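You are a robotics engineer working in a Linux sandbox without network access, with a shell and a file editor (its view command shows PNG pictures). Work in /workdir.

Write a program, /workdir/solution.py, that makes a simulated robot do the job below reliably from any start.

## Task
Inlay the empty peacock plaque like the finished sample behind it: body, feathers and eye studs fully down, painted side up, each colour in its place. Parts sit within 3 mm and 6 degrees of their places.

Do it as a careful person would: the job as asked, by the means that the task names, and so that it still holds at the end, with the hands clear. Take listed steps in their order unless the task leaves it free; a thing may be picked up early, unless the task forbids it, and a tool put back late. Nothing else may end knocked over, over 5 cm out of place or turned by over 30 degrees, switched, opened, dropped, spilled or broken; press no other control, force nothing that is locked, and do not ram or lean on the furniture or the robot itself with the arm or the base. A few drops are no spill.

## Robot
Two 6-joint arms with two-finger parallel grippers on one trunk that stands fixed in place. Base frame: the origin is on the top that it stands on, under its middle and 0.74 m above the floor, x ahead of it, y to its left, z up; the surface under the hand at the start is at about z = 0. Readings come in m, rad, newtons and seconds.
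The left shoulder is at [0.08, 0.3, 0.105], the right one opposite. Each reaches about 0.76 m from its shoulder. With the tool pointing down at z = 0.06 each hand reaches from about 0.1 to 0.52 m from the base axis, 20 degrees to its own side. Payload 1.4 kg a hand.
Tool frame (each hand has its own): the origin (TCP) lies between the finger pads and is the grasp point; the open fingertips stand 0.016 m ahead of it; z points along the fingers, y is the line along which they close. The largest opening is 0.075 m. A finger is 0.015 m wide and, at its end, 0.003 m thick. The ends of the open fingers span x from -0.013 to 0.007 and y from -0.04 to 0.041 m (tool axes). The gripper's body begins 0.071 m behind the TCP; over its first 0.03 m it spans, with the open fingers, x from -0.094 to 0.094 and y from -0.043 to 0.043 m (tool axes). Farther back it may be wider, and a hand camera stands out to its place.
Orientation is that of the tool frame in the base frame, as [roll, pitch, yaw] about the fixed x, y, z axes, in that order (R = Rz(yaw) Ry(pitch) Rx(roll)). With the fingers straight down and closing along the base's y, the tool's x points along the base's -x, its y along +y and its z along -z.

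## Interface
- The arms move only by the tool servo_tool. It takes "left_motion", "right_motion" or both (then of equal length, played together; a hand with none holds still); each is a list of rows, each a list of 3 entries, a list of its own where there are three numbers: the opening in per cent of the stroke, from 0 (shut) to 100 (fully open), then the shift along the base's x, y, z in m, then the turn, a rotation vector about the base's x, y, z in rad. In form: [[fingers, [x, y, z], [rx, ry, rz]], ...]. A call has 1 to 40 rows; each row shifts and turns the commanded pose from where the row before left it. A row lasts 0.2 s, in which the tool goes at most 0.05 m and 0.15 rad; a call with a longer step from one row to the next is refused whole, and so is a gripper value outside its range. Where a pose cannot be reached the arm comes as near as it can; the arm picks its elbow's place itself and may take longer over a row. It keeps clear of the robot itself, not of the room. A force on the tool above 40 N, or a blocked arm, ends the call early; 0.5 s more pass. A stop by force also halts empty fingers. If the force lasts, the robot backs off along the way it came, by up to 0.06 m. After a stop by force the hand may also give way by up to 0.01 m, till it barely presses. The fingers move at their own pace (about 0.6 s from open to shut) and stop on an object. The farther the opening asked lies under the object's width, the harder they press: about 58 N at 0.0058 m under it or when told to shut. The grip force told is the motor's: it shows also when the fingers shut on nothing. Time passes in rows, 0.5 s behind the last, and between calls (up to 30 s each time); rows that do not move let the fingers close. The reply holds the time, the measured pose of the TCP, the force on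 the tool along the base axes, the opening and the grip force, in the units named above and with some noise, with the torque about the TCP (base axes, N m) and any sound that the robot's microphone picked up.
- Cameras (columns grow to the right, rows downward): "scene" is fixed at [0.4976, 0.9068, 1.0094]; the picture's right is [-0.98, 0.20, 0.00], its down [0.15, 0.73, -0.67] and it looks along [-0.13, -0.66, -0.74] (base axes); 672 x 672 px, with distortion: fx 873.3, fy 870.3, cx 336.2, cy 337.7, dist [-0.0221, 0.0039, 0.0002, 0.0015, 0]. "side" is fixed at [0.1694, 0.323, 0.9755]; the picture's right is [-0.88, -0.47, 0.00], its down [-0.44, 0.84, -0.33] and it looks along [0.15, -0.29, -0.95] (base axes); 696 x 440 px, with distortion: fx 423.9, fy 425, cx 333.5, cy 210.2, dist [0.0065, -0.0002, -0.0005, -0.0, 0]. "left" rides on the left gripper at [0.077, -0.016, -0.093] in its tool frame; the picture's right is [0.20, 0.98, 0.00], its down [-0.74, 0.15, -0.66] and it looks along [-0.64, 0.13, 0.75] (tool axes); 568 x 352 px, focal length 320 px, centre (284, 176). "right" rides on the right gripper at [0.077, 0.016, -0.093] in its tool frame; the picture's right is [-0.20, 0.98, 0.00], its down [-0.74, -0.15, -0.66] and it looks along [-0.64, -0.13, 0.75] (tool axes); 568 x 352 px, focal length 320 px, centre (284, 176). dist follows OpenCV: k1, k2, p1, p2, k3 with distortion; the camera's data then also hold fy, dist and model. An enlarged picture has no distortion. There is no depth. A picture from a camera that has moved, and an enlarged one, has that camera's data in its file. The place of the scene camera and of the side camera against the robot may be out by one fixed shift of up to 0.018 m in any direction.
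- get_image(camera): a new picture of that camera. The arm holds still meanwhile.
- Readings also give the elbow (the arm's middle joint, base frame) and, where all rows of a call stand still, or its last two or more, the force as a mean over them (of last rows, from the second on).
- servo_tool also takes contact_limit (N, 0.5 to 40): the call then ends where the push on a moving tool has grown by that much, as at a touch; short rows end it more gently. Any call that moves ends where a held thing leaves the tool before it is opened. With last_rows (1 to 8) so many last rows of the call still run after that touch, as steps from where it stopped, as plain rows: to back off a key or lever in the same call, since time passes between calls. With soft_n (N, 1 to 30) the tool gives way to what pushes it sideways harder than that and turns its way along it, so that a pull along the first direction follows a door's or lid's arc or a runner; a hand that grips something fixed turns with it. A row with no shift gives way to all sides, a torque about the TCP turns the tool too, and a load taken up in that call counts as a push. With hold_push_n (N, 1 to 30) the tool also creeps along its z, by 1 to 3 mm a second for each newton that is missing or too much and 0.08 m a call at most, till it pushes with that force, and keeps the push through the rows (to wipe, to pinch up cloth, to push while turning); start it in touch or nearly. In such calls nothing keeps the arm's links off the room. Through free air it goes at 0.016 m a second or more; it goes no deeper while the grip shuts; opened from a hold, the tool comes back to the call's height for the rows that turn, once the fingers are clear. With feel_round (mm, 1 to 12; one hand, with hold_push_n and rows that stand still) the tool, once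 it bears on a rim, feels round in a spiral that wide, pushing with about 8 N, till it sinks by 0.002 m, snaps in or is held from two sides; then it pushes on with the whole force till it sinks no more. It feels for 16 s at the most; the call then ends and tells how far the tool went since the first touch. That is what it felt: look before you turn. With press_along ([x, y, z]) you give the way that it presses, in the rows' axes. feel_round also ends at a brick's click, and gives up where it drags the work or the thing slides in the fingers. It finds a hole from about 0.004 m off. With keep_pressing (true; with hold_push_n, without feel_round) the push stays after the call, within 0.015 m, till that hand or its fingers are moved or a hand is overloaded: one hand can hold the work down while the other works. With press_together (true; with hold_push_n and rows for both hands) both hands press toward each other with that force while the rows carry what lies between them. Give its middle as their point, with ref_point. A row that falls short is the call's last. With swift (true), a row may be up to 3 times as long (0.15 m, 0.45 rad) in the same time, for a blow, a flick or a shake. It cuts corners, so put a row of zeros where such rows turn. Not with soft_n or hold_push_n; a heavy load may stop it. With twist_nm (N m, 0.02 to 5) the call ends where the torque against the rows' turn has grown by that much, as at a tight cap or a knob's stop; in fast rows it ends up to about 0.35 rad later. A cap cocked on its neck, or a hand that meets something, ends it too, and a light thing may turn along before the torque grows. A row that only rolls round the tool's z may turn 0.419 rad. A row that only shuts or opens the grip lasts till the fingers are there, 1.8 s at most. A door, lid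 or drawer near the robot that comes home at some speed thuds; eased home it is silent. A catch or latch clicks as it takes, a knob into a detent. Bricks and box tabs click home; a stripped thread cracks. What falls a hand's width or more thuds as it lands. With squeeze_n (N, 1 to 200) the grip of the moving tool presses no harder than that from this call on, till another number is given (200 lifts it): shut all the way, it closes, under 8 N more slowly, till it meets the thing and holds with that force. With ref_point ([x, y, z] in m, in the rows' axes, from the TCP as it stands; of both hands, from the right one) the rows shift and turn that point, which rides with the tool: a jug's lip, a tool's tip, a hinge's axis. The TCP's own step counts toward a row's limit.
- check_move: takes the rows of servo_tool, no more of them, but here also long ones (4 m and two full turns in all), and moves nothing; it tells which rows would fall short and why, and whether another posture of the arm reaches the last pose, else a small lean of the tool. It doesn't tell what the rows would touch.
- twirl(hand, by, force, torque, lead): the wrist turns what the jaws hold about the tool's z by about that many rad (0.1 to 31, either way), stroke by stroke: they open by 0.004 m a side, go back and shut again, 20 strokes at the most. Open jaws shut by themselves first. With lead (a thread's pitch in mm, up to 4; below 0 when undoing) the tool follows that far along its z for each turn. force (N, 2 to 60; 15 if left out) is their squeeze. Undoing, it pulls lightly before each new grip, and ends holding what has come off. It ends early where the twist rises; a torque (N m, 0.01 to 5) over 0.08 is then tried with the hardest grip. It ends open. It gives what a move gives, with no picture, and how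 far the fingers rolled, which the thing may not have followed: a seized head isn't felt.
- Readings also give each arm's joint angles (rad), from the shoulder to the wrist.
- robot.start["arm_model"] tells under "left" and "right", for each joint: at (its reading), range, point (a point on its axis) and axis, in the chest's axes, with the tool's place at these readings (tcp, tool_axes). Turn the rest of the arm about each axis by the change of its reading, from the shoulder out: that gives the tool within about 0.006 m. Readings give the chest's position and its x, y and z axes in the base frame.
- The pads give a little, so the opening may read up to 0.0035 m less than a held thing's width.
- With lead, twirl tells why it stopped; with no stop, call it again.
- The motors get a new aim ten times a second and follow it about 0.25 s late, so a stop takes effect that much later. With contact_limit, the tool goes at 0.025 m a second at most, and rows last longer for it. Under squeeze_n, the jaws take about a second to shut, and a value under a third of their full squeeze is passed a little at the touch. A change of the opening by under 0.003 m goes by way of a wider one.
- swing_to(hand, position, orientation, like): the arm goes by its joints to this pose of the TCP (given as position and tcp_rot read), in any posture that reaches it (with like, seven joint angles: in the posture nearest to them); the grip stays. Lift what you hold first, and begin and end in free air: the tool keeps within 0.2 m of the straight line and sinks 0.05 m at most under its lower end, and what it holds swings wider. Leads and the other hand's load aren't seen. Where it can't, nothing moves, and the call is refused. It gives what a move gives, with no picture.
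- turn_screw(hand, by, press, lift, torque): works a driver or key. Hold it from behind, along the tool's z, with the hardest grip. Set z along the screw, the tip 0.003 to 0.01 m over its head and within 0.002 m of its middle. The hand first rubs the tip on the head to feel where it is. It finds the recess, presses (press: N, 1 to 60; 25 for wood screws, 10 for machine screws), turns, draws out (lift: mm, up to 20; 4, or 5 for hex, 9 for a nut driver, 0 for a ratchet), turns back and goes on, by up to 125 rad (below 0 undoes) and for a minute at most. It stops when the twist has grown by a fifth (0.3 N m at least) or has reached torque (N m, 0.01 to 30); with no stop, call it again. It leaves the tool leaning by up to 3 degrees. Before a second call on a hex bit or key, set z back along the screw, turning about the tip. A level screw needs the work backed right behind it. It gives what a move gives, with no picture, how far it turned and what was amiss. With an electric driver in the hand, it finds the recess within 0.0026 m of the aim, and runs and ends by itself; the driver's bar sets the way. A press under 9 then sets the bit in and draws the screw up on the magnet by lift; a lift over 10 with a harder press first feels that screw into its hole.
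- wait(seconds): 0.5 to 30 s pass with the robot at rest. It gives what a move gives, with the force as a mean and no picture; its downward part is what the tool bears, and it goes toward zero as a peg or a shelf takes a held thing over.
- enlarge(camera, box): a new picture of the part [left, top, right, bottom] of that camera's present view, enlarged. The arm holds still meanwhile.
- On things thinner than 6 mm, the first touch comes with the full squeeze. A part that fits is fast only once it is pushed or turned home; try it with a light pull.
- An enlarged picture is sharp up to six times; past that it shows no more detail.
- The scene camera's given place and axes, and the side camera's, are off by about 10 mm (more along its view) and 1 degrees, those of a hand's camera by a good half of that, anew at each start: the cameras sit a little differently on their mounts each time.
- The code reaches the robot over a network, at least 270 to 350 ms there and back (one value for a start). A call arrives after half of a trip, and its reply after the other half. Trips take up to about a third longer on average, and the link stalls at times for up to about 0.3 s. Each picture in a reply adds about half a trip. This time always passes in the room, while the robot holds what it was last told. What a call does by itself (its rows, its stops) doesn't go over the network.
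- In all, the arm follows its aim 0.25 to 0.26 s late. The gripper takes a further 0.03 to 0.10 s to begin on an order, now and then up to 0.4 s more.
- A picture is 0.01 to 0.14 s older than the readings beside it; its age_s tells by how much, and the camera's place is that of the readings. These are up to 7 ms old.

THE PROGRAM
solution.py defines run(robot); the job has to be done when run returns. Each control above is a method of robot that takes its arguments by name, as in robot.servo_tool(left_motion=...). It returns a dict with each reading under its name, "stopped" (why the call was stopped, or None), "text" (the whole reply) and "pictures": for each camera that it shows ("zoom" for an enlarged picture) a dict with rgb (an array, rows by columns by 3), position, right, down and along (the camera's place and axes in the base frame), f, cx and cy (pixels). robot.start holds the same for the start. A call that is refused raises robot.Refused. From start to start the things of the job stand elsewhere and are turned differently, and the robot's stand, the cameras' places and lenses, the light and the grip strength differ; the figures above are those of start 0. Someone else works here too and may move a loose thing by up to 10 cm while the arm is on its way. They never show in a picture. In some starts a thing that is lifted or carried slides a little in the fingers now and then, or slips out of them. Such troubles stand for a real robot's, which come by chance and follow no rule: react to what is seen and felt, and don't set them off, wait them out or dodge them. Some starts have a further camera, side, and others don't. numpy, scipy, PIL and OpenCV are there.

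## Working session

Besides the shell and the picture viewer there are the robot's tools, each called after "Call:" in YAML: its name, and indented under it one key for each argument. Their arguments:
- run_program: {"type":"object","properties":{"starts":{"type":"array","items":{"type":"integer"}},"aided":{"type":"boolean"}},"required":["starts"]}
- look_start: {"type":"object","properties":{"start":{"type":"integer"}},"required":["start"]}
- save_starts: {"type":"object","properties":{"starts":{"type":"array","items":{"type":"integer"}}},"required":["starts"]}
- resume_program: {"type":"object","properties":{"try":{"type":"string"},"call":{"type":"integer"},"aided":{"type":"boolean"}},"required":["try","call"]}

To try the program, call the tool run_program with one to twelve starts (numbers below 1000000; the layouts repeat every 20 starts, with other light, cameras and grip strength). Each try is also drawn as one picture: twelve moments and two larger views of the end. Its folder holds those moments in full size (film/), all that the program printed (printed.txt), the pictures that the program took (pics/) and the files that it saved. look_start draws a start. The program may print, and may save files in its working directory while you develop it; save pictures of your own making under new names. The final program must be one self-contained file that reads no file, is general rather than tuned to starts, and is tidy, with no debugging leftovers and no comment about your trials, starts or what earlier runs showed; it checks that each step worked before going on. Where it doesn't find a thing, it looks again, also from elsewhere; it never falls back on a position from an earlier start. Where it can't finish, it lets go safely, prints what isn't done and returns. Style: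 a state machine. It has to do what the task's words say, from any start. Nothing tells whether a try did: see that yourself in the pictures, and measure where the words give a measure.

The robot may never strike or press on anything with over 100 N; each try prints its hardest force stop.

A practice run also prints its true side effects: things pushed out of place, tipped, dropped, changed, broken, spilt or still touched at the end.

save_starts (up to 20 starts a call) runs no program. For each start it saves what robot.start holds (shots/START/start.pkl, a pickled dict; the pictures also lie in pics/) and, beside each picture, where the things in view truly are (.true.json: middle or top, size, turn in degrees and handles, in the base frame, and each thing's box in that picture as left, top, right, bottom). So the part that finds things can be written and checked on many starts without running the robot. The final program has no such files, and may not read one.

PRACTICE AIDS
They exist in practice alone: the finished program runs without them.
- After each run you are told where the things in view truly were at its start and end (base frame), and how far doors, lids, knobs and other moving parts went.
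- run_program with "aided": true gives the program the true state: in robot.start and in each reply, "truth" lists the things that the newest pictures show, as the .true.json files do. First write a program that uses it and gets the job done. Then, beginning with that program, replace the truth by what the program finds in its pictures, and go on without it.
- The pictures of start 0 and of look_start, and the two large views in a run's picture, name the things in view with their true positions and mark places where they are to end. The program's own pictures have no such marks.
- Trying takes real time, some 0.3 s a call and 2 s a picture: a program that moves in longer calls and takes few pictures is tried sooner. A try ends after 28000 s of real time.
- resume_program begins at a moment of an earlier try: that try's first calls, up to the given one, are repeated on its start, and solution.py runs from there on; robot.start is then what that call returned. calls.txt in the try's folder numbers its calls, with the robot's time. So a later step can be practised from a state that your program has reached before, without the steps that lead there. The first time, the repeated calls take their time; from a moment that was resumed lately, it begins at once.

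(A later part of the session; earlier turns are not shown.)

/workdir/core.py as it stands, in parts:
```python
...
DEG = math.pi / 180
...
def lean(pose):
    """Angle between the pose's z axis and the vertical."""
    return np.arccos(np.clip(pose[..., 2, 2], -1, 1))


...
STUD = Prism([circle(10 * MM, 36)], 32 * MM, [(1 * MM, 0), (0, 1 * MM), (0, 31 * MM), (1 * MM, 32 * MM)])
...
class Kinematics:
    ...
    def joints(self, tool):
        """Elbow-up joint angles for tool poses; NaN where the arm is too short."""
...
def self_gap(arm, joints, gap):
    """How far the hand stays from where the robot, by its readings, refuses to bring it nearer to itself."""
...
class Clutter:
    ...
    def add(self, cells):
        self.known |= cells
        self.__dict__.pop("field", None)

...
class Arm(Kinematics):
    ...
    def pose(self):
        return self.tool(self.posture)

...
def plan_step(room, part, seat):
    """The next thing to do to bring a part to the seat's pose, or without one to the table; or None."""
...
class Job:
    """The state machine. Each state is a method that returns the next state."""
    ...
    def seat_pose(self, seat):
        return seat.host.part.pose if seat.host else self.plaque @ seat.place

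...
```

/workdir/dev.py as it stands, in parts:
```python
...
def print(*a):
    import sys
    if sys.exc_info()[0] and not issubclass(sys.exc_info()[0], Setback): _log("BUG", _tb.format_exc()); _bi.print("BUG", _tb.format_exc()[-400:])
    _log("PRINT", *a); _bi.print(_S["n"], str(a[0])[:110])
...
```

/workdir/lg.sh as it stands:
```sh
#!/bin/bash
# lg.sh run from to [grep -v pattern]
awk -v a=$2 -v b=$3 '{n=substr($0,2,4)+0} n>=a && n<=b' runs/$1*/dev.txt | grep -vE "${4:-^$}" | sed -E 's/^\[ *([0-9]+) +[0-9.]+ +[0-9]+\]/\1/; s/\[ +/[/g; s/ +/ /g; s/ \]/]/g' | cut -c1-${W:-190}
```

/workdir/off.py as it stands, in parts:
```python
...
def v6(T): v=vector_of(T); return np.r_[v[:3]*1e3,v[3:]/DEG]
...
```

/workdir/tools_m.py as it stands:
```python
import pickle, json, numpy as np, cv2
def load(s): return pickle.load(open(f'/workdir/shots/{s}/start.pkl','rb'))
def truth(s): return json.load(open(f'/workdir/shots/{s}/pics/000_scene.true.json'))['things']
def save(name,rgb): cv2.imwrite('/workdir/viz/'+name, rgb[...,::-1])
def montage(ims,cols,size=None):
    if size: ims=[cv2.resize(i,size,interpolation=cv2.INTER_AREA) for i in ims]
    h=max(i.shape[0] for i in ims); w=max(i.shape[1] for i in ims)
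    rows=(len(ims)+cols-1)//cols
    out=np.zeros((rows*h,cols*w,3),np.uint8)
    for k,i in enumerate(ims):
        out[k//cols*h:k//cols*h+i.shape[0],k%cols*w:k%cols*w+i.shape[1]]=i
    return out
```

```bash
cd /workdir && cat > stl.py <<'EOF'
"""load a saved job state offline"""
from off import *
import core, io, zlib, glob
class R0:
    start=pickle.load(open('/workdir/shots/0/start.pkl','rb'))
def state(run,name):
    f=sorted(glob.glob(f'/workdir/runs/{run}*/st/{name}*'))[0]
    job=Job(R0())
    class U(pickle.Unpickler):
        def persistent_load(s,k): return {"left":job.arms[0],"right":job.arms[1],**vars(core)}[k]
    d=U(io.BytesIO(zlib.decompress(open(f,'rb').read()))).load(); r=job.room
    vars(job).update(d["job"]); r.parts,r.jig,r.sample=d["parts"],d["jig"],d["sample"] or r.sample
    r.clutter.add(np.unpackbits(d["known"])[:r.clutter.known.size].reshape(r.clutter.known.shape)>0)
    for a,v in zip(job.arms,d["arms"]): vars(a).update(v)
    return job
def show(t):
    return t and f"{t.kind} {t.arm.name} tilt {180-lean(t.grip)/DEG:.0f} cost {t.cost:.1f} goal {v6(t.goal).round()}"
EOF
cat > t30.py <<'EOF'
from stl import *
for run,name in (('014_start122','0437_INSPECT'),('014_start134','*_CHOOSE'),('014_start122','*_CHOOSE')):
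    job=state(run,name); print(run)
    for a in job.arms: a.refused=[]
    for p in job.room.parts:
        if p.seat is None and p.shape is not STUD:
            for s in job.seats:
                if s.paint==p.paint and s.part is None:
                    t0=time.time(); t=plan_step(job.room,p,job.seat_pose(s)); extra=''
                    if t: extra=f"self {self_gap(t.arm,t.arm.joints(p.pose@t.grip),0.056)*1e3:.0f}"
                    print(' ',p.paint,v6(p.pose).round(),s.name,show(t),extra,round(time.time()-t0,1))
EOF
python3 t30.py
```

```text
014_start122
  teal [135. 305.   1.   1.  -0.  93.] feather 3 drag left tilt 5 cost 21.1 goal [195. 305.   1.   1.  -0.  93.] self -5 3.6
014_start134
  blue [ 414. -233.    0.   -0.   -0.  -76.] the body seat right tilt 0 cost 0.1 goal [285. -16.  20.   0.   0.   1.] self 209 0.2
  purple [ 348. -320.    1.   -0.   -0.  -87.] feather 2 seat right tilt 16 cost 1.3 goal [387.  70.  20.   0.   0.  49.] self 170 0.1
  purple [ 348. -320.    1.   -0.   -0.  -87.] feather 6 seat right tilt 0 cost 0.1 goal [ 334. -126.   20.    0.    0.  -79.] self 169 0.1
  teal [ 230.  282.    1.    0.    0. -115.] feather 3 seat left tilt 8 cost 1.5 goal [421.  17.  20.   0.   0.  17.] self 50 0.1
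  teal [ 230.  282.    1.    0.    0. -115.] feather 5 stage left tilt 10 cost 4.0 goal [150.  17.   0.   0.   0.  90.] self 70 4.5
  purple [324. 269.   1.   0.  -0. 112.] feather 2 seat left tilt 0 cost 0.1 goal [387.  70.  20.   0.   0.  49.] self 141 0.1
  purple [324. 269.   1.   0.  -0. 112.] feather 6 stage left tilt 0 cost 3.2 goal [135. -43.   0.   0.   0.  90.] self 141 3.8
  green [574. 169.  -0.  -0.   0.  36.] feather 1 stage left tilt 28 cost 4.6 goal [ 124.  -61.    0.   -0.   -0. -150.] self 216 3.0
  green [574. 169.  -0.  -0.   0.  36.] feather 4 stage left tilt 22 cost 5.8 goal [146. -49.   0.   0.   0.  30.] self 213 4.6
  teal [463. 279.   3.   0.  -0.  78.] feather 3 seat left tilt 8 cost 0.4 goal [421.  17.  20.   0.   0.  17.] self 213 0.1
  teal [463. 279.   3.   0.  -0.  78.] feather 5 seat left tilt 22 cost 2.2 goal [389. -98.  20.   0.   0. -47.] self 214 0.2
  green [ 133. -201.    0.   -1.   -0.  -77.] feather 1 stage right tilt 10 cost 6.1 goal [ 124.  -61.    0.   -0.   -0. -150.] self -0 4.3
  green [ 133. -201.    0.   -1.   -0.  -77.] feather 4 stage right tilt 10 cost 6.4 goal [ 420. -397.    0.   -0.   -0.  -90.] self -0 4.4
014_start122
  blue [ 527. -221.   -3.   -1.    1.    3.] the body seat right tilt 16 cost 1.2 goal [290.  36.  20.   0.   0.   2.] self 190 0.1
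  purple [ 371. -226.   -1.    0.    0.  174.] feather 2 stage right tilt 0 cost 3.1 goal [150.  -7.   0.  -0.  -0. -90.] self 140 4.4
  purple [ 371. -226.   -1.    0.    0.  174.] feather 6 seat right tilt 0 cost 0.1 goal [341. -74.  20.   0.   0. -78.] self 140 0.1
  green [524. 344.  -4.   1.  -0. 116.] feather 1 seat left tilt 0 cost 0.2 goal [335. 149.  20.   0.   0.  82.] self 201 0.1
  green [524. 344.  -4.   1.  -0. 116.] feather 4 seat left tilt 8 cost 1.7 goal [428.   9.  20.   0.   0. -14.] self 192 0.1
  teal [430. 305.  -5.   1.   1. -83.] feather 3 seat left tilt 8 cost 0.4 goal [426.  71.  20.   0.   0.  18.] self 214 0.1
  teal [430. 305.  -5.   1.   1. -83.] feather 5 seat left tilt 16 cost 1.2 goal [397. -45.  20.   0.   0. -46.] self 214 0.1
  purple [275. 297.  -3.   0.  -0.  83.] feather 2 seat left tilt 0 cost 0.7 goal [392. 123.  20.   0.   0.  50.] self 104 0.1
  purple [275. 297.  -3.   0.  -0.  83.] feather 6 seat left tilt 8 cost 1.7 goal [341. -74.  20.   0.   0. -78.] self 103 0.1
  teal [138. 297.   1.  -0.   0.  92.] feather 3 drag left tilt 5 cost 20.3 goal [198. 297.   1.  -0.   0.  92.] self -6 2.8
  teal [138. 297.   1.  -0.   0.  92.] feather 5 drag left tilt 5 cost 20.3 goal [198. 297.   1.  -0.   0.  92.] self -6 2.8
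  green [ 148. -133.   -2.   -0.    0.   59.] feather 1 seat left tilt 16 cost 1.2 goal [335. 149.  20.   0.   0.  82.] self 40 0.2
  green [ 148. -133.   -2.   -0.    0.   59.] feather 4 stage right tilt 10 cost 4.5 goal [161. -49.   0.   0.   0.  30.] self 37 6.4
```

Call:
run_program:
  starts: [142,154,137,145]

```text
start 142: the program ran to its end; ended at 1996 s after 755 calls; force stops 0; side effects: none; picture: runs/018_start142/film.png
truly, at the start (base frame, m): peacock body middle [0.549, -0.223, 0.01], turned -89.0 degrees; tail feather middle [0.542, 0.315, 0.01], turned 24.0 degrees; eye stud middle [0.464, -0.253, 0.016], turned -72.0 degrees; tail feather middle [0.378, -0.227, 0.01], turned 82.0 degrees; eye stud middle [0.265, -0.311, 0.016], turned -62.0 degrees; tail feather middle [0.145, 0.284, 0.01], turned 1.0 degrees; eye stud middle [0.361, -0.286, 0.016], turned -107.0 degrees; tail feather middle [0.137, -0.139, 0.01], turned -31.0 degrees; eye stud middle [0.471, -0.373, 0.016], turned -91.0 degrees; tail feather middle [0.441, 0.301, 0.01], turned -174.0 degrees; eye stud middle [0.208, -0.335, 0.016], turned -59.0 degrees; tail feather middle [0.284, 0.274, 0.01], turned -9.0 degrees; eye stud middle [0.429, -0.303, 0.016], turned 132.0 degrees; lotus petal middle [0.293, 0.449, 0.053], turned -90.0 degrees; lotus petal middle [0.413, 0.483, 0.053], turned -90.0 degrees; petal rack middle [0.347, 0.525, 0.014], turned -90.0 degrees
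truly, at the end (base frame, m): peacock body middle [0.311, 0.031, 0.03], turned -90.0 degrees; tail feather middle [0.163, -0.054, 0.01], turned 179.0 degrees; eye stud middle [0.336, 0.142, 0.036], turned -37.0 degrees; tail feather middle [0.334, -0.068, 0.03], turned -170.0 degrees; eye stud middle [0.265, -0.311, 0.016], turned -62.0 degrees; tail feather middle [0.145, 0.284, 0.01], turned 1.0 degrees; eye stud middle [0.361, -0.286, 0.016], turned -107.0 degrees; tail feather middle [0.334, 0.13, 0.03], turned -11.0 degrees; eye stud middle [0.392, 0.115, 0.036], turned -57.0 degrees; tail feather middle [0.384, -0.043, 0.03], turned -138.0 degrees; eye stud middle [0.392, -0.053, 0.036], turned -88.0 degrees; tail feather middle [0.383, 0.106, 0.03], turned -42.0 degrees; eye stud middle [0.335, -0.081, 0.036], turned -177.0 degrees; lotus petal middle [0.293, 0.449, 0.053], turned -90.0 degrees; lotus petal middle [0.293, 0.525, 0.053], turned -90.0 degrees; lotus petal middle [0.413, 0.483, 0.053], turned -90.0 degrees
156 insert: the part does not go into the seat of feather 5
235 insert: the part does not go into the seat of feather 5
301 the green part is not down in the seat of feather 1
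441 insert: the part does not go into the seat of feather 4
513 insert: the part does not go into the seat of feather 4
579 insert: the part does not go into the seat of feather 4
648 insert: the part does not go into the seat of feather 4
727 the yellow part is not where it was
754 not done: the teal part for feather 3
754 not done: the green part for feather 4
754 not done: the pink part for stud 3
754 not done: the yellow part for stud 4
calls 755 sim 1995.5 real 2624

start 154: the program ran to its end; ended at 1164 s after 452 calls; force stops 0; side effects: none; picture: runs/018_start154/film.png
truly, at the start (base frame, m): peacock body middle [0.421, -0.257, 0.01], turned -166.0 degrees; tail feather middle [0.57, 0.153, 0.01], turned -54.0 degrees; eye stud middle [0.494, -0.354, 0.016], turned -120.0 degrees; tail feather middle [0.35, -0.309, 0.01], turned -178.0 degrees; eye stud middle [0.209, -0.369, 0.016], turned -114.0 degrees; tail feather middle [0.245, 0.285, 0.01], turned 154.0 degrees; eye stud middle [0.488, -0.297, 0.016], turned -120.0 degrees; tail feather middle [0.135, -0.188, 0.01], turned -167.0 degrees; eye stud middle [0.473, -0.462, 0.016], turned -96.0 degrees; tail feather middle [0.465, 0.257, 0.01], turned -13.0 degrees; eye stud middle [0.348, -0.424, 0.016], turned 141.0 degrees; tail feather middle [0.334, 0.25, 0.01], turned 21.0 degrees; eye stud middle [0.278, -0.309, 0.016], turned -82.0 degrees; lotus petal middle [0.413, 0.433, 0.053], turned -90.0 degrees; lotus petal middle [0.293, 0.399, 0.053], turned -90.0 degrees; petal rack middle [0.347, 0.475, 0.014], turned -90.0 degrees
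truly, at the end (base frame, m): peacock body middle [0.311, -0.02, 0.03], turned -90.0 degrees; tail feather middle [0.336, 0.08, 0.03], turned -10.0 degrees; eye stud middle [0.337, 0.092, 0.036], turned 139.0 degrees; tail feather middle [0.335, -0.118, 0.03], turned -170.0 degrees; eye stud middle [0.209, -0.369, 0.016], turned -114.0 degrees; tail feather middle [0.414, 0.008, 0.03], turned -74.0 degrees; eye stud middle [0.338, -0.13, 0.036], turned -48.0 degrees; tail feather middle [0.135, -0.188, 0.01], turned -167.0 degrees; eye stud middle [0.393, 0.063, 0.036], turned 4.0 degrees; tail feather middle [0.385, -0.094, 0.03], turned -138.0 degrees; eye stud middle [0.394, -0.103, 0.036], turned -162.0 degrees; tail feather middle [0.385, 0.055, 0.03], turned -43.0 degrees; eye stud middle [0.426, 0.012, 0.036], turned -148.0 degrees; lotus petal middle [0.293, 0.399, 0.053], turned -90.0 degrees; lotus petal middle [0.293, 0.475, 0.053], turned -90.0 degrees; lotus petal middle [0.293, 0.551, 0.053], turned -90.0 degrees
175 grip: the fingers did not close on the part
254 grip: the right arm fell short of a pose
269 approach: the right arm would meet the robot's body
276 approach: the right arm would meet the robot's body
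301 approach: the right arm would meet the robot's body
309 approach: the right arm would meet the robot's body
328 approach: the right arm finds no clear way
451 not done: the green part for feather 4
451 not done: the yellow part for stud 4
calls 452 sim 1163.7 real 1419

start 137: the program ran to its end; ended at 1776 s after 659 calls; force stops 0; side effects: none; picture: runs/018_start137/film.png
truly, at the start (base frame, m): peacock body middle [0.469, -0.161, 0.01], turned -136.0 degrees; tail feather middle [0.595, 0.3, 0.01], turned 174.0 degrees; eye stud middle [0.472, -0.246, 0.016], turned -116.0 degrees; tail feather middle [0.35, -0.168, 0.01], turned 162.0 degrees; eye stud middle [0.227, -0.245, 0.016], turned -115.0 degrees; tail feather middle [0.178, 0.317, 0.01], turned 32.0 degrees; eye stud middle [0.346, -0.3, 0.016], turned -122.0 degrees; tail feather middle [0.164, -0.069, 0.01], turned 177.0 degrees; eye stud middle [0.551, -0.277, 0.016], turned -81.0 degrees; tail feather middle [0.442, 0.364, 0.01], turned -4.0 degrees; eye stud middle [0.33, -0.357, 0.016], turned -59.0 degrees; tail feather middle [0.29, 0.327, 0.01], turned 18.0 degrees; eye stud middle [0.291, -0.28, 0.016], turned -24.0 degrees; lotus petal middle [0.293, 0.499, 0.053], turned -90.0 degrees; empty peacock plaque middle [0.364, 0.08, 0.02], turned -90.0 degrees; plaque jig middle [0.364, 0.08, 0.009], turned -90.0 degrees
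truly, at the end (base frame, m): peacock body middle [0.298, 0.093, 0.03], turned -92.0 degrees; tail feather middle [0.45, 0.091, 0.038], turned 120.0 degrees; eye stud middle [0.377, 0.007, 0.036], turned 180.0 degrees; tail feather middle [0.319, -0.008, 0.03], turned -172.0 degrees; eye stud middle [0.227, -0.245, 0.016], turned -115.0 degrees; tail feather middle [0.401, 0.116, 0.03], turned -76.0 degrees; eye stud middle [0.413, 0.119, 0.036], turned 36.0 degrees; tail feather middle [0.325, 0.191, 0.03], turned -11.0 degrees; eye stud middle [0.382, 0.174, 0.036], turned 148.0 degrees; tail feather middle [0.369, 0.016, 0.03], turned -140.0 degrees; eye stud middle [0.328, 0.204, 0.036], turned 77.0 degrees; tail feather middle [0.373, 0.165, 0.03], turned -44.0 degrees; eye stud middle [0.322, -0.02, 0.036], turned 27.0 degrees; lotus petal middle [0.293, 0.499, 0.053], turned -90.0 degrees; lotus petal middle [0.293, 0.575, 0.053], turned -90.0 degrees; lotus petal middle [0.413, 0.533, 0.053], turned -90.0 degrees
148 the green part is not down in the seat of feather 1
321 the orange part is not where it was
331 the orange part is not where it was
339 the orange part is not where it was
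383 the orange part is not where it was
389 the orange part is not where it was
478 align: the seat of stud 2 is not recognised
658 not done: the green part for feather 4
658 not done: the yellow part for stud 4
calls 659 sim 1775.7 real 2260

start 145: the program ran to its end; ended at 1295 s after 517 calls; force stops 0; side effects: none; picture: runs/018_start145/film.png
truly, at the start (base frame, m): peacock body middle [0.419, -0.12, 0.01], turned -91.0 degrees; tail feather middle [0.555, 0.402, 0.01], turned -14.0 degrees; eye stud middle [0.527, -0.186, 0.016], turned -89.0 degrees; tail feather middle [0.326, -0.137, 0.01], turned -177.0 degrees; eye stud middle [0.299, -0.288, 0.016], turned -115.0 degrees; tail feather middle [0.165, 0.397, 0.01], turned -17.0 degrees; eye stud middle [0.488, -0.17, 0.016], turned -87.0 degrees; tail feather middle [0.159, -0.002, 0.01], turned -172.0 degrees; eye stud middle [0.587, -0.196, 0.016], turned 83.0 degrees; tail feather middle [0.478, 0.396, 0.01], turned 16.0 degrees; eye stud middle [0.365, -0.246, 0.016], turned -153.0 degrees; tail feather middle [0.291, 0.364, 0.01], turned 3.0 degrees; eye stud middle [0.458, -0.268, 0.016], turned -96.0 degrees; empty peacock plaque middle [0.364, 0.13, 0.02], turned -90.0 degrees; plaque jig middle [0.364, 0.13, 0.009], turned -90.0 degrees; finished sample middle [0.629, 0.152, 0.121], turned -83.0 degrees
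truly, at the end (base frame, m): peacock body middle [0.31, 0.129, 0.03], turned -90.0 degrees; tail feather middle [0.412, 0.102, 0.03], turned -106.0 degrees; eye stud middle [0.391, 0.046, 0.036], turned -63.0 degrees; tail feather middle [0.333, 0.03, 0.03], turned -170.0 degrees; eye stud middle [0.393, 0.213, 0.036], turned 9.0 degrees; tail feather middle [0.383, 0.055, 0.03], turned -138.0 degrees; eye stud middle [0.335, 0.018, 0.036], turned -31.0 degrees; tail feather middle [0.334, 0.229, 0.03], turned -10.0 degrees; eye stud middle [0.424, 0.099, 0.036], turned -113.0 degrees; tail feather middle [0.413, 0.157, 0.03], turned -75.0 degrees; eye stud middle [0.336, 0.242, 0.036], turned -44.0 degrees; tail feather middle [0.384, 0.204, 0.03], turned -43.0 degrees; eye stud middle [0.425, 0.16, 0.036], turned 23.0 degrees; lotus petal middle [0.293, 0.549, 0.053], turned -90.0 degrees; lotus petal middle [0.293, 0.625, 0.053], turned -90.0 degrees; lotus petal middle [0.413, 0.583, 0.053], turned -90.0 degrees
154 insert: the part does not go into the seat of feather 5
187 the green part is not where it was
347 the yellow part is not where it was
calls 517 sim 1294.5 real 1586
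```

```bash
cd /workdir && grep -E "READ_SAMPLE|APPROACH" runs/018_start142/dev.txt | sed -E 's/ +/ /g' | cut -c1-230 | head -24; W=230 ./lg.sh 018_start142 112 157 "det |look"
```

```text
[ 35 82.8 89] STATE READ_SAMPLE plaque [318.2 36.8 28. 0. 0. 1.7] [ 1.6 0.5 0.3 2.2 0.3 -0. ] [ 2.6 8.2 2.4 -0.1 0.2 0.1] [ 1.9 0.2 -0.5 -2. -1.6 -1.1] [-2.6 -0.5 -2.9 0.7 -0.1 0.3]
[ 59 163.0 195] STATE APPROACH the body blue at [ 543.6 -210.6 1.3 -0.1 0. 2.8] seat right tilt 16 cost 1.2 goal [290.2 35.9 20. 0. 0. 1.7]
[ 81 215.8 241] STATE APPROACH feather 6 purple at [ 374.5 -217.8 -2.5 1.1 0.1 173.6] seat right tilt 0 cost 0.1 goal [341.2 -74.1 20. 0. 0. -78.3]
[ 100 256.9 295] STATE APPROACH feather 5 teal at [431.2 302.3 -6.2 0.4 0.8 -82.6] seat left tilt 16 cost 1.2 goal [396.4 -45.1 20. 0. 0. -46.3]
[ 166 450.2 536] STATE APPROACH feather 5 teal at [462.5 290. 0. 0. 0. 0. ] seat left tilt 16 cost 1.1 goal [396.4 -45.1 20. 0. 0. -46.3]
[ 245 661.8 839] STATE APPROACH feather 5 teal at [462.5 290. 0. 0. 0. 0. ] seat left tilt 16 cost 1.1 goal [396.4 -45.1 20. 0. 0. -46.3]
[ 275 738.0 943] STATE APPROACH feather 1 green at [525.8 342.1 -4.5 0.3 -0.4 114.4] seat left tilt 0 cost 0.2 goal [334.6 148.8 20. 0. 0. 81.7]
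[ 301 803.6 1027] STATE APPROACH None green at [331.4 144.9 20.9 -10.5 -0.8 82.2] stage left tilt 10 cost 8.6 goal [377.5 305. 0. 0. 0. 180. ]
[ 317 845.0 1070] STATE APPROACH feather 1 green at [ 147.5 -128.5 0.1 0.1 0.4 61. ] seat left tilt 8 cost 0.4 goal [334.6 148.8 20. 0. 0. 81.7]
[ 340 896.4 1130] STATE APPROACH feather 2 purple at [277.7 295. 1.2 0.8 -0.1 83.4] seat left tilt 0 cost 0.6 goal [391.4 123.1 20. 0. 0. 49.7]
[ 366 965.2 1226] STATE APPROACH feather 4 green at [ 376.5 305.3 -5.6 -1.8 0.3 -179.4] stage left tilt 0 cost 4.3 goal [375. 317.5 0. 0. 0. 90. ]
[ 383 1007.7 1266] STATE APPROACH feather 4 green at [375. 317.5 0. 0. 0. 90. ] seat left tilt 16 cost 1.2 goal [427.9 8.8 20. 0. 0. -14.3]
[ 451 1200.3 1543] STATE APPROACH feather 4 green at [165. -67.5 0. -0. -0. -90. ] seat left tilt 16 cost 1.2 goal [427.9 8.8 20. 0. 0. -14.3]
[ 523 1395.8 1828] STATE APPROACH feather 4 green at [165. -67.5 0. -0. -0. -90. ] seat left tilt 16 cost 1.2 goal [427.9 8.8 20. 0. 0. -14.3]
[ 589 1577.2 2091] STATE APPROACH feather 4 green at [165. -67.5 0. -0. -0. -90. ] seat left tilt 16 cost 1.2 goal [427.9 8.8 20. 0. 0. -14.3]
[ 658 1766.3 2366] STATE APPROACH stud 1 orange at [ 472.6 -243. -1.2 0. 0.1 -0. ] seat right tilt 22 cost 3.4 goal [334.4 149.7 20. 0. 0. 36.6]
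[ 682 1822.8 2424] STATE APPROACH stud 6 pink at [ 440.9 -294.5 -1.6 -0.2 0. -0. ] seat right tilt 0 cost 0.4 goal [341.3 -74.7 20. 0. 0. 41.5]
[ 703 1869.1 2478] STATE APPROACH stud 5 orange at [ 222.7 -338.3 0.1 -0. 0. 0. ] seat right tilt 0 cost 1.1 goal [396.3 -45. 20. 0. 0. -31.3]
[ 725 1916.6 2535] STATE APPROACH stud 2 yellow at [ 274.7 -308.1 -1.4 -0.3 0.1 -0. ] seat right tilt 20 cost 3.8 goal [390.9 123.4 20. 0. 0. -40.4]
[ 730 1926.4 2548] STATE APPROACH stud 2 yellow at [ 483.8 -364.3 -1.1 -0.1 -0. -0. ] seat right tilt 20 cost 3.8 goal [390.9 123.4 20. 0. 0. 34.6]
112 servo l 9 g0 [-1.9 0.4 -14.2] [0. 0.3 0.5] -> [391.1 -58.9 65.7] F [-4.7 5.3 -1.8] gap 40.3 
112 STATE ALIGN 
113 fit sight_held teal [395.6 -43.8 35.7 -0.5 0. -46.5] moved [1.9 0. 2.8 -0.8 -0.3 -0.8] s0.95 n164
113 fit sight_seat cream [316.9 36.2 27.1 -0.3 -0.2 1.8] moved [-1.4 -0.5 -0.9 -0.3 -0.2 0.1] s0.89 n252
114 servo l 8 g0 [-2.8 -1. -3.9] [0.1 -0.5 0.3] -> [387.5 -61.6 63.6] F [-1.5 0.8 0.] gap 40.3 rel [1. -1.7 15.8 0. -0.2 -0.1] tips 4.1 
115 servo l 8 g0 [0.6 1.4 -1.5] [0.1 0.1 0.1] -> [387.6 -59.5 59.1] F [0.1 -0.3 -0.5] gap 40.3 rel [-0.8 -0.2 11.4 0. 0.2 0.] tips 4.1 
116 servo l 8 g0 [0.4 -0.2 1.6] [-0.1 -0.1 -0.] -> [387.6 -59.6 60.6] F [-2.1 2. -1.] gap 40.3 rel [-0.6 -0.3 12.9 0.1 0.1 -0.] tips 4.1 
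117 servo l 8 g0 [0.4 -0.2 0.7] [-0.1 0. 0.] -> [389. -61.2 63.7] F [1.1 0. 0.2] gap 40.3 rel [1.6 -0.4 15.9 -0.1 0. -0.1] tips 4.1 
117 STATE INSERT 
118 servo l 6 g0 [-0.7 1.3 -7.9] [0.1 -0.1 0.1] -> [388.6 -60. 58.3] F [2.7 -2.3 2.6] gap 40.3 rel [0.4 0.1 10.5 -0. -0.2 -0.] tips 4.1 
119 servo l 8 g0 [-0.3 0.1 -8.5] [0.2 0.1 0.] -> [388.8 -60.8 54.6] F [0.9 -1.5 3.3] gap 40.3 rel [1.3 -0.2 6.7 -0. -0.9 -0.] tips 4.1 
120 servo l 36 g0 [-1.2 1.4 2.4] [0.4 0.5 -0.] -> [389.7 -60. 53.7] F [-2.7 2.5 -0.4] gap 40.3 rel [1.2 0.8 5.9 -0.3 -0.7 0.4] tips 4.1 
121 servo l 35 g0 [0.1 -0. -0.9] [0. 0. -0.] -> [388.4 -60.8 53.8] F [-2. 2.5 -0.5] gap 40.3 rel [0.9 -0.6 6. -0.2 -0.5 0.1] tips 4.1 
122 servo l 2 g0 [1.5 -2.4 5.1] [-1.1 -0.8 0.1] -> [388.9 -60.6 54.3] F [2.7 -2.7 1.5] gap 40.3 rel [1.1 -0.2 6.5 -0.3 -0.7 0.2] tips 4.1 
123 servo l 9 g0 [-0.6 0.7 7.5] [0.7 0.2 -0.2] -> [387.9 -58.6 60.9] F [-0.8 1.6 -2.4] gap 40.3 rel [-1.2 0.6 13.2 0.1 0.2 -0.1] tips 4.1 
123 STATE ALIGN 
124 fit sight_held teal [392.1 -42. 30.8 1.8 3.6 -46.3] moved [-1.2 -0. 0.4 0.2 4.1 -0.1] s0.96 n164
124 fit sight_seat cream [316.7 37.6 26.7 -0.3 -0.2 1.6] moved [-1.5 0.9 -1.3 -0.3 -0.2 -0.1] s0.92 n246
125 servo l 11 g0 [-0.2 0.3 0.6] [-3.5 -2.7 0.] -> [386.8 -58.7 60.8] F [-1.7 0.8 0.2] gap 40.3 rel [-0.3 -0.9 13.3 0.1 0.1 0.] tips 3.4 
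126 servo l 8 g0 [0.8 0.3 0.6] [-0.1 -0. -0.] -> [387.8 -58.4 61.1] F [3.1 -3.5 2.] gap 40.3 rel [0.3 -0.1 13.6 -0. -0.1 0.] tips 3.4 
127 fit sight_held teal [393.2 -42.7 30.6 0.1 0. -46.2] moved [-0.3 0. 0.2 0.1 0.5 0.1] s0.95 n162
127 fit sight_seat cream [316.6 37.3 26.9 -0.3 -0.3 1.7] moved [-1.7 0.6 -1.1 -0.3 -0.2 0.] s0.96 n258
128 servo l 8 g0 [0. -0.2 0.5] [-0.3 -0.2 -0.] -> [387.7 -58.6 60.9] F [-0.5 0.4 -1.5] gap 40.3 rel [-0.1 -0.1 13.4 -0.1 0.3 0.1] tips 3.2 
129 fit sight_held teal [393.1 -42.8 30.8 -0. -0.1 -46.1] moved [-0.1 0. 0. 0.1 0. 0.] s0.95 n162
129 fit sight_seat cream [316.5 37.4 27. -0.3 -0.2 1.7] moved [-1.7 0.7 -1. -0.3 -0.2 0.] s0.95 n257
130 servo l 8 g0 [0.2 0.1 0.5] [-0.2 -0.2 -0.1] -> [387.8 -58.6 61.7] F [2. -2.1 -0.6] gap 40.3 rel [0.2 -0.1 14.2 0.1 -0.3 0.] tips 3.2 
130 STATE INSERT 
131 servo l 5 g0 [0.1 0. -6.3] [0.2 0.3 -0.] -> [388.7 -58.9 59.2] F [-0.2 0.5 0.9] gap 40.3 rel [1.1 0.4 11.7 0.1 -0.6 0.1] tips 3.2 
132 servo l 8 g0 [-0.8 0.3 -9.8] [0.3 0.5 -0.1] -> [388.9 -59.1 54.4] F [1.3 -1.6 2.1] gap 40.3 rel [1.2 0.4 6.9 -0. -0.2 -0.1] tips 3.2 
133 servo l 36 g0 [-0.9 1.4 3.7] [0.3 0.2 0.1] -> [388.2 -59.8 54.5] F [-1.8 1.3 -1.] gap 40.3 rel [1.3 -0.8 7. -0.3 -0.3 -0.2] tips 3.2 
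134 servo l 35 g0 [-0. 0. 0.1] [0. 0. -0.] -> [388.1 -59.5 54.5] F [-2. 2.3 -1.1] gap 40.3 rel [1. -0.7 7. -0.4 -0.3 -0.4] tips 3.2 
135 servo l 3 g0 [1.9 -2.7 5.] [-1.1 -0.6 -0.4] -> [388.4 -59. 55.] F [-1.5 1. -0.4] gap 40.3 rel [0.8 -0.1 7.5 -0.3 -0.3 -0.4] tips 3.2 
136 servo l 9 g0 [-0.5 0.5 6.4] [0.4 0. 0.5] -> [388.3 -59.1 62.9] F [0.9 0. 0.] gap 40.3 rel [0.9 -0.1 15.4 -0.1 -0.2 -0.1] tips 3.2 
136 STATE ALIGN 
137 fit sight_held teal [393.5 -43.8 33. -0.4 -0.6 -46.4] moved [0. -0. -0. -0.1 -0.1 -0.] s0.95 n163
137 fit sight_seat cream [316.1 37.2 26.8 -0.4 -0.3 1.5] moved [-2.1 0.5 -1.2 -0.4 -0.3 -0.2] s0.90 n255
138 servo l 8 g0 [-1.2 0.1 -1.3] [0.2 0. -0.1] -> [385.7 -58.5 60.2] F [-1.5 1.6 -0.7] gap 40.3 rel [-1.3 -0.7 12.6 -0. 0.3 0.1] tips 3.2 
139 servo l 8 g0 [1.1 -0.4 1.1] [-0.1 -0.2 -0.1] -> [387.6 -59.5 61.7] F [-0.9 1.2 -0.2] gap 40.3 rel [0.8 0. 14.1 -0.1 0. 0.1] tips 3.2 
140 servo l 8 g0 [-0.3 0.3 -0.1] [0. -0. -0.] -> [387.8 -59.2 59.6] F [0.6 -1.7 0.2] gap 40.3 rel [0.6 0.4 12. 0.1 0.1 -0.1] tips 3.2 
141 servo l 8 g0 [-0.4 0.1 1.2] [-0.1 0. 0.] -> [386.5 -58. 61.4] F [-1.8 1.9 -0.7] gap 40.3 rel [-1.1 0.2 13.8 -0. 0.1 -0.] tips 3.2 
141 STATE INSERT 
142 servo l 4 g0 [0.6 -1.1 -5.8] [-0.1 -0.1 0.] -> [387.7 -60.2 58.7] F [-2.3 2.3 0.3] gap 40.3 rel [1.5 -0.3 11. -0. -0.4 -0.] tips 3.2 
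143 servo l 8 g0 [-0.6 1.1 -9.1] [0.3 0.2 0.] -> [387.1 -60. 54.3] F [-2.1 2.9 2.1] gap 40.3 rel [0.9 -0.6 6.6 -0. -0.7 -0.] tips 3.2 
144 servo l 36 g0 [-1.2 0.7 2.8] [0.3 0.4 -0.] -> [386.9 -60.3 54.8] F [-0.6 0.3 -0.4] gap 40.3 rel [0.9 -1.1 7.2 -0.3 -0.3 0.] tips 3.2 
145 servo l 35 g0 [0. -0. 0.5] [0. -0. -0.] -> [387.3 -60.2 54.9] F [-0.5 1.3 1.1] gap 40.3 rel [1.1 -0.6 7.3 -0. -0.1 0.2] tips 3.2 
146 servo l 3 g0 [1.9 -2.9 5.1] [-0.8 -0.7 0.2] -> [387.1 -61.1 56.1] F [5.7 -5.9 1.1] gap 40.3 rel [1.7 -1.3 8.4 0. -0.4 0.] tips 3.2 
147 servo l 9 g0 [-0. 2.1 5.5] [0.3 0.3 -0.] -> [386.1 -58.8 61.5] F [-3.7 5.1 -0.8] gap 40.3 rel [-0.7 -0.6 13.9 -0.1 0.1 0.2] tips 3.2 
147 STATE ALIGN 
148 fit sight_held teal [391.6 -43.1 31.3 -0.1 -0.1 -46.3] moved [-0. 0. -0. 0. 0.3 -0.1] s0.94 n161
148 fit sight_seat cream [315.9 36.9 26.8 -0.3 -0.2 1.6] moved [-2.4 0.2 -1.2 -0.3 -0.2 -0.1] s0.93 n256
149 servo l 8 g0 [0.9 -0.3 -0.1] [-0.3 -0.3 -0.] -> [388.5 -59.6 61.9] F [-0.9 0.6 0.1] gap 40.3 rel [1.6 0.8 14.4 0.1 -0.1 0.] tips 3.2 
150 servo l 8 g0 [-1.2 0.4 -0.4] [0. 0.1 -0.] -> [386.9 -59. 61.5] F [0.8 -0.8 0.5] gap 40.3 rel [0. 0. 14.1 0. -0. -0.] tips 3.2 
150 STATE INSERT 
151 servo l 5 g0 [0.1 -0.1 -6.1] [0. 0. 0.] -> [387.3 -59.9 58.1] F [1.5 -1.3 0.7] gap 40.3 rel [0.9 -0.3 10.6 0. -0.2 -0.] tips 3.2 
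152 servo l 8 g0 [-0.3 0.8 -8.7] [0.1 0.2 0.] -> [387.3 -59.9 54.6] F [2. -2.1 3.8] gap 40.3 rel [1.1 -0.3 7.1 -0. -0.7 -0.1] tips 3.2 
153 servo l 36 g0 [-1.5 1.1 2.8] [0.5 0.5 -0.] -> [387.1 -61.1 55.] F [3.2 -2.6 1.9] gap 40.3 rel [1.8 -1.3 7.5 -0.3 -0.7 0.3] tips 3.2 
154 servo l 35 g0 [-0. 0. 0.4] [-0. 0. -0.] -> [386.7 -60. 54.6] F [-5. 5.3 -0.5] gap 40.3 rel [0.7 -0.9 7.1 -0.3 -0.5 0.2] tips 3.2 
155 servo l 2 g0 [1.5 -2.7 4.6] [-1.2 -0.8 0.2] -> [387.5 -59.8 54.9] F [-0.3 -0.1 -0.4] gap 40.3 rel [1. -0.2 7.4 -0.3 -0.4 0.2] tips 3.2 
156 servo l 9 g0 [-0.5 0.7 6.5] [0.5 0. -0.2] -> [385.5 -59. 59.1] F [-0.8 0.6 -0.2] gap 40.3 rel [-1. -1.1 11.7 -0.2 0.1 0.1] tips 3.2 
156 PRINT insert: the part does not go into the seat of feather 5
156 STATE RECOVER 
157 servo l 6 g0 [0. 0. 0.] [0. 0. 0.] -> [385.6 -59. 59.2] F [-0.6 0.8 0.5] gap 40.3 
```

```bash
cd /workdir && cat > mv.py <<'EOF'
"""mv.py RUN name cols n1 n2 ... : montage of overlays"""
import sys,glob,cv2,numpy as np
d=glob.glob(f'/workdir/runs/{sys.argv[1]}*')[0]; c=int(sys.argv[3])
ims=[cv2.imread(f'{d}/ov/{int(n):04d}.jpg') for n in sys.argv[4:]]
ims=[cv2.resize(i,(852,528)) for i in ims]
while len(ims)%c: ims.append(0*ims[0])
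m=np.vstack([np.hstack(ims[i:i+c]) for i in range(0,len(ims),c)])
if c>2: m=cv2.resize(m,None,fx=2/c,fy=2/c,interpolation=cv2.INTER_AREA)
cv2.imwrite(f'/workdir/viz/{sys.argv[2]}.png',m)
EOF
python3 mv.py 018_start142 d1_a 2 113 129; W=200 ./lg.sh 018_start142 245 276 "det |look" | tail -24; cat shot.py
```

```text
261 fit sight_held teal [392.9 -42.2 29.8 0. -0. -46.3] moved [-0. -0. 0. -0.1 0.3 -0.1] s0.94 n156
261 fit sight_seat cream [316.1 36.9 27.1 -0.2 -0.3 1.6] moved [-2.1 0.2 -0.9 -0.2 -0.3 -0.1] s0.89 n245
262 servo l 8 g0 [-0.2 -1.1 1.9] [-0.3 -0.2 0.] -> [389.9 -61.2 66.3] F [-0.9 1.4 -0.7] gap 39.9 rel [0.2 0.7 15. -0.1 -0. -0.2] tips 7.4 
263 servo l 8 g0 [-0.5 -0.4 -0.8] [0. -0. 0.1] -> [388.8 -61.2 66.2] F [-1. -0.7 0.9] gap 39.9 rel [-0.5 -0.1 14.9 -0.2 -0. 0.] tips 7.4 
264 fit sight_held teal [392.3 -43.1 32.2 -0.1 -0.3 -46.3] moved [0. 0. -0. 0. 0. 0.] s0.95 n158
264 fit sight_seat cream [316.3 37.2 26.8 -0.3 -0.3 1.6] moved [-1.9 0.5 -1.2 -0.3 -0.3 -0.1] s0.93 n238
265 servo l 8 g0 [0.6 -0.2 -0.9] [-0. -0.1 -0.1] -> [389.4 -62.5 64.3] F [-1.7 1.2 -1.1] gap 39.9 rel [0.9 -0.7 13. 0.1 -0. 0.] tips 7.4 
266 servo l 8 g0 [0. 0.9 0.8] [-0. 0.1 -0.] -> [389.4 -61.6 65.6] F [-1. 1.3 0.] gap 39.9 rel [0.3 -0.2 14.3 0. -0.1 0.1] tips 7.4 
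266 STATE INSERT 
267 servo l 5 g0 [0.1 0.2 -6.3] [0.1 0.1 -0.1] -> [389.3 -62.1 61.4] F [2.1 -1.4 1.5] gap 39.9 rel [0.6 -0.6 10.1 0. -0.3 0.] tips 7.4 
268 servo l 7 g0 [0.2 0.7 -8.1] [0.2 0.2 -0.] -> [389.8 -61.3 60.8] F [4.7 -4.9 6.1] gap 39.9 rel [0.4 0.3 9.5 -0.1 -0.4 0.2] tips 7.4 
269 servo l 36 g0 [-1.6 0.8 4.7] [0.4 0.4 0.] -> [390.6 -62.3 56.8] F [-3. 3.4 -2.7] gap 39.9 rel [1.5 0.2 5.5 -0.2 -0.2 -0.] tips 7.4 
270 servo l 36 g0 [-0. -0. -4.] [0. -0. -0.] -> [390.2 -62.7 54.2] F [-1.7 2.4 -0.7] gap 39.9 rel [1.4 -0.4 2.9 -0.3 -0.2 -0.] tips 7.4 
271 servo l 16 g0 [0.7 -1.2 -5.5] [-0.3 0.1 -0.] -> [390.1 -63.8 53.8] F [-2.4 3. 1.3] gap 39.9 rel [2.3 -1.3 2.4 -0.4 -0.5 0.1] tips 7.4 
271 STATE RELEASE 
272 servo l 3 g0 [1.1 -2.3 6.5] [-0.8 -0.6 0.1] -> [389.9 -64.1 54.4] F [0.8 -0.4 0.9] gap 39.9 
273 servo l 3 g64 [0. 0. 0.] [0. 0. 0.] -> [390.4 -64.3 54.5] F [-0.4 0.7 0.5] gap 47.9 {'squeeze_n': 30.0} 
274 servo l 6 g64 [-0.6 0.6 55.] [-0. -0. -0.] -> [390.6 -62.8 108.4] F [-2.8 2.6 -2.9] gap 47.9 
274 STATE CHECK 
275 fit sight_seat cream [316.2 36.3 26.5 -0.7 -0.3 1.2] moved [-2. -0.4 -1.5 -0.7 -0.3 -0.5] s0.99 n187
275 seated feather [-0.2 -0.1 -0.1 -0.2 1. -0.] True s0.92 n117
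275 STATE CHOOSE missing {} known 13
275 STATE APPROACH feather 1 green at [525.8 342.1 -4.5 0.3 -0.4 114.4] seat left tilt 0 cost 0.2 goal [334.6 148.8 20. 0. 0. 81.7]
276 servo l 22 g75 [147.9 389.4 -25.7] [-23.8 35.4 155.2] -> [538. 324.9 87.5] F [0. 0. 1.4] gap 55.9 
"""Rebuild a View (and the room's parts) from ov/NNNN.pkl"""
from off import *
import glob
def shot(run,n):
    d=pickle.load(open(glob.glob(f'/workdir/runs/{run}*/ov/{n:04d}.pkl')[0],'rb'))
    a=FakeArm(d['side']); a.offsets,a.mount,a.white,a.calibrated=d['offsets'],d['mount'],d['white'],d['calibrated']
    v=View.__new__(View); v.arm=a; v.gap=d['gap']; v.rgb=d['rgb'] if 'rgb' in d else cv2.imdecode(d['png'],1); v.size=np.array(v.rgb.shape[1::-1]); v.focal=d['focal']; v.middle=d['middle']; v.reading=d['reading']; v.scale=v.focal/FOCAL; v.robot=d['robot']; v.refresh()
    return v,d
def sheet(run,ns,name,cols=2,size=None):
    ims=[cv2.imread(glob.glob(f'/workdir/runs/{run}*/ov/{n:04d}.jpg')[0])[...,::-1] for n in ns]
    save(name,montage(ims,cols,size))
if __name__=='__main__':
    import sys
    ns=list(map(int,sys.argv[3:])); sheet(sys.argv[1],ns,sys.argv[2]+'.png',1 if len(ns)==1 else 2,None if len(ns)<3 else (710,440))
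```

View /workdir/viz/d1_a.png

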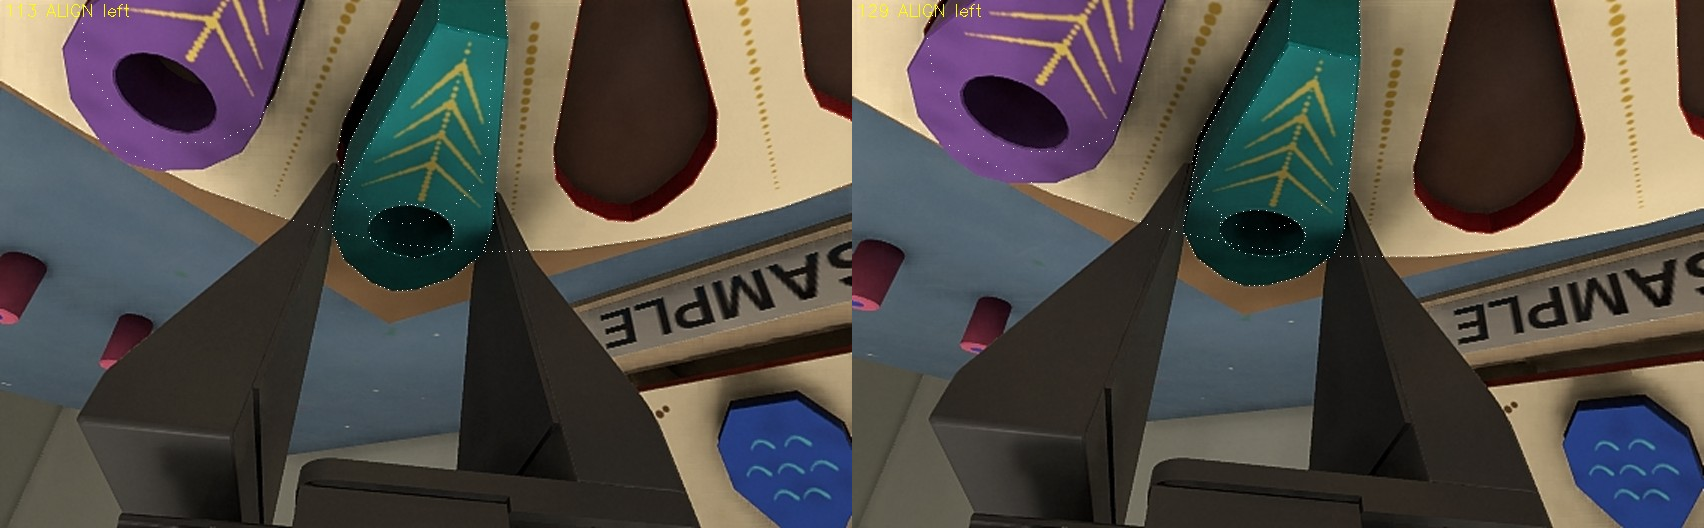

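```bash
cd /workdir && W=210 ./lg.sh 018_start142 101 111 | head -24; W=210 ./lg.sh 018_start142 452 466 "det" | head -22; for r in runs/018_* runs/014_* runs/013_*; do echo $r $(grep -A2 "STATE INSERT" $r/dev.txt | grep -o "tips [-0-9.]*" | cut -c6- | uniq | tr '\n' ' ' | cut -c1-200); done
```

```text
101 servo r 20 g64 [-102.4 -337.8 207.3] [18.5 -42.2 -132.6] -> [237.9 -422.8 304.9] F [1. -1.4 4.5] gap 47.9 
102 servo l 17 g75 [187.9 -113.8 -234.9] [9.9 36.7 -112.9] -> [438.3 307.6 81.4] F [-1.7 0.3 0.2] gap 55.9 
103 look l x1.0 q [2. 21. -1. -24. -16. -86.]
103 det green [525.5 339.6 -5.6 0.7 -0.1 115.1] q252 
103 det teal [431.9 299.7 -5.2 0.3 0.6 -82.7] q157 
103 fit approach teal [431.9 299.3 -5.6 0.2 0.8 -82.8] moved [0.3 -0. -0.4 -0.2 0.1 -0.] s0.91 n165
103 STATE GRIP 
104 servo l 9 g75 [4.9 -16.9 -35.3] [-0.2 -0. -0.5] -> [445.6 289.7 45.3] F [0.7 1.7 0.6] gap 55.9 
105 servo l 8 g75 [-1.9 0.8 0.6] [0.2 0.1 0.4] -> [441.9 290.6 43.9] F [-1.5 -0.1 -0.1] gap 55.9 
106 servo l 4 g75 [1.6 0. -17.8] [0.1 -0.3 0.1] -> [445.1 291.1 30.1] F [0.1 -0.7 -0.2] gap 55.9 
107 servo l 8 g75 [-1.6 -0.5 -4.] [0.1 0.5 -0.1] -> [442.6 290.8 22.7] F [-0.2 -0.2 0.] gap 55.9 
108 servo l 3 g0 [0. 0. 0.] [0. 0. 0.] -> [442.2 290.7 23.1] F [-1.8 0.5 -0.4] gap 40.3 {'squeeze_n': 30.0} 
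109 servo l 4 g0 [-0.3 0. 20.] [-0. 0. -0.] -> [442.4 290.5 40.] F [-1. 0.3 -0.8] gap 40.3 
109 STATE CARRY 
110 servo l 3 g0 [-0.5 0. 35.2] [-0. -0. -0.] -> [441.7 291.1 75.1] F [0.6 -0.9 -1.2] gap 40.3 
111 servo l 16 g0 [-50.8 -351.5 1.7] [-4.2 1.2 36.3] -> [392.9 -60.9 82.] F [-1.8 3.5 -1.5] gap 40.3 
452 servo l 2 g75 [0.5 14.6 1.9] [0.4 1. 0.2] -> [157.2 -67.1 88.7] F [0.2 -2. 0.3] gap 55.9 
453 look l x1.0 q [-75. 15. 6. -40. -5. -16.]
453 fit approach green [166.5 -66. 3.7 -0.5 -0.4 -89.4] moved [-0.2 -0. 0.3 0. -0.1 0.] s0.94 n159
453 STATE GRIP 
454 servo l 9 g75 [1. -9.4 -32.2] [0.1 0.4 0.6] -> [158.9 -72.3 56.9] F [0. 1.8 -0.6] gap 55.9 
455 servo l 8 g75 [-0.6 -3.4 -0.3] [-0.4 -0.3 0.2] -> [157.4 -75.3 56.] F [0.3 1.1 0.4] gap 55.9 
456 servo l 5 g75 [0.9 -1.5 -19.5] [-0. -0.1 -0.1] -> [158.3 -78.6 40.8] F [0. -0.5 1.] gap 55.9 
457 servo l 8 g75 [-0. 1.8 -4.3] [0.2 -0. -0.1] -> [158.3 -76.7 33.4] F [-0.4 0.1 0.9] gap 55.9 
458 servo l 3 g0 [0. 0. 0.] [0. 0. 0.] -> [158.1 -76.7 33.2] F [-0.5 -0.8 0.5] gap 40.5 {'squeeze_n': 30.0} 
459 servo l 4 g0 [-0.1 0.3 20.] [-0. -0. -0.] -> [158.4 -76.1 49.] F [0.2 1.3 -0.2] gap 40.5 
459 STATE CARRY 
460 servo l 3 g0 [-0.1 0.5 34.7] [-0. -0. 0.] -> [159. -75.9 84.3] F [0.5 0.1 -1.] gap 40.5 
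461 servo l 15 g0 [264.7 67.6 -0.1] [-0.8 2. 75.1] -> [421.4 -8.5 88.1] F [-0.4 0.4 -0.6] gap 40.5 
462 servo l 10 g0 [2.5 0. -20.9] [0.4 0.7 0.7] -> [424.7 -7.8 63.1] F [-0.1 -0.4 -0.9] gap 40.5 
462 STATE ALIGN 
463 look l x1.0 q [-40. 41. -26. -31. 7. 24.]
463 fit sight_held green [428.7 9.5 33.5 -0.6 0.3 -13.4] moved [2.4 -0.2 2.9 -1.1 -0.3 0.1] s0.86 n148
463 fit sight_seat cream [315.3 37.4 26.6 0.1 -0. 1.5] moved [-2.9 0.7 -1.4 0.1 -0. -0.2] s0.90 n210
464 servo l 9 g0 [-6. -0.1 -3.4] [0.6 -0.5 -1.] -> [419. -7.6 63.2] F [-1.6 2.1 -1.2] gap 40.5 rel [0.3 0.3 17.4 -0.2 -0.2 -0.2] tips 3.3 
465 servo l 8 g0 [-0.2 -0.2 -2.8] [0.2 0.1 0.1] -> [418.8 -7.7 59.4] F [-2.5 0.7 -0.9] gap 40.5 rel [-0. 0.2 13.7 0. 0.2 0.1] tips 3.3 
466 look l x1.0 q [-41. 40. -24. -32. 7. 24.]
466 fit sight_held green [423. 9.7 30. 0. -0.1 -14.4] moved [0.1 0. -0.1 -0.1 -0.2 0.] s0.87 n150
runs/018_start137 5.2 6.0 6.1 7.3 7.1 9.1 5.1 18.0 17.6 18.6 14.4 19.0
runs/018_start142 4.8 9.2 4.1 3.2 3.1 2.9 2.5 7.4 9.8 5.7 6.0 5.2 4.6 5.0 4.9 3.4 3.6 3.4 4.3 4.2 4.0 4.1 4.5 4.4 4.5 4.3 17.8 17.1 16.2 17.6
runs/018_start145 4.9 6.3 3.2 2.6 3.4 2.5 9.5 7.1 6.1 9.5 5.5 16.6 17.4 18.7 16.5 15.9 16.1
runs/018_start154 5.3 5.2 6.4 6.9 5.7 10.2 16.4 15.2 16.7 14.8
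runs/014_start122 5.7 9.1 6.5 7.7 5.3 9.1 10.3 7.2 17.2 17.9 18.3 24.4 12.3 6.5 8.0 5.4 5.9 5.3 8.1
runs/014_start128 6.8 6.1 5.6 14.0 3.8 7.4 8.2 6.0 17.1 19.0 16.6 16.8 18.7 16.1
runs/014_start134 6.2 6.3 6.6 6.3 4.3 7.4 19.9 19.2 18.5 19.5 17.5
runs/014_start137
runs/014_start139 7.8 6.2 4.9 4.5 4.2 4.1 7.2 7.4 19.8 13.6 13.1 15.9 15.8 19.9 16.5
runs/013_start121 4.8 7.2 5.9 10.4 6.1 7.1 8.9 14.4 14.2 18.1 20.3 17.3 19.0
runs/013_start123 9.5 9.0 4.9 6.8 5.7 8.3 6.3 16.5 16.3 16.7 18.0 19.3 20.8
runs/013_start126 7.7 5.4 6.8 4.7 7.9 7.8 11.3 11.2 11.1 11.2 6.7 8.3 6.1 9.0 7.9 17.5 17.7 20.5 15.2 19.0 17.7
runs/013_start129 7.0 7.8 5.6 6.7 5.4 6.9 7.9 7.3 16.3 15.1 19.4 14.6 21.4 17.7
```

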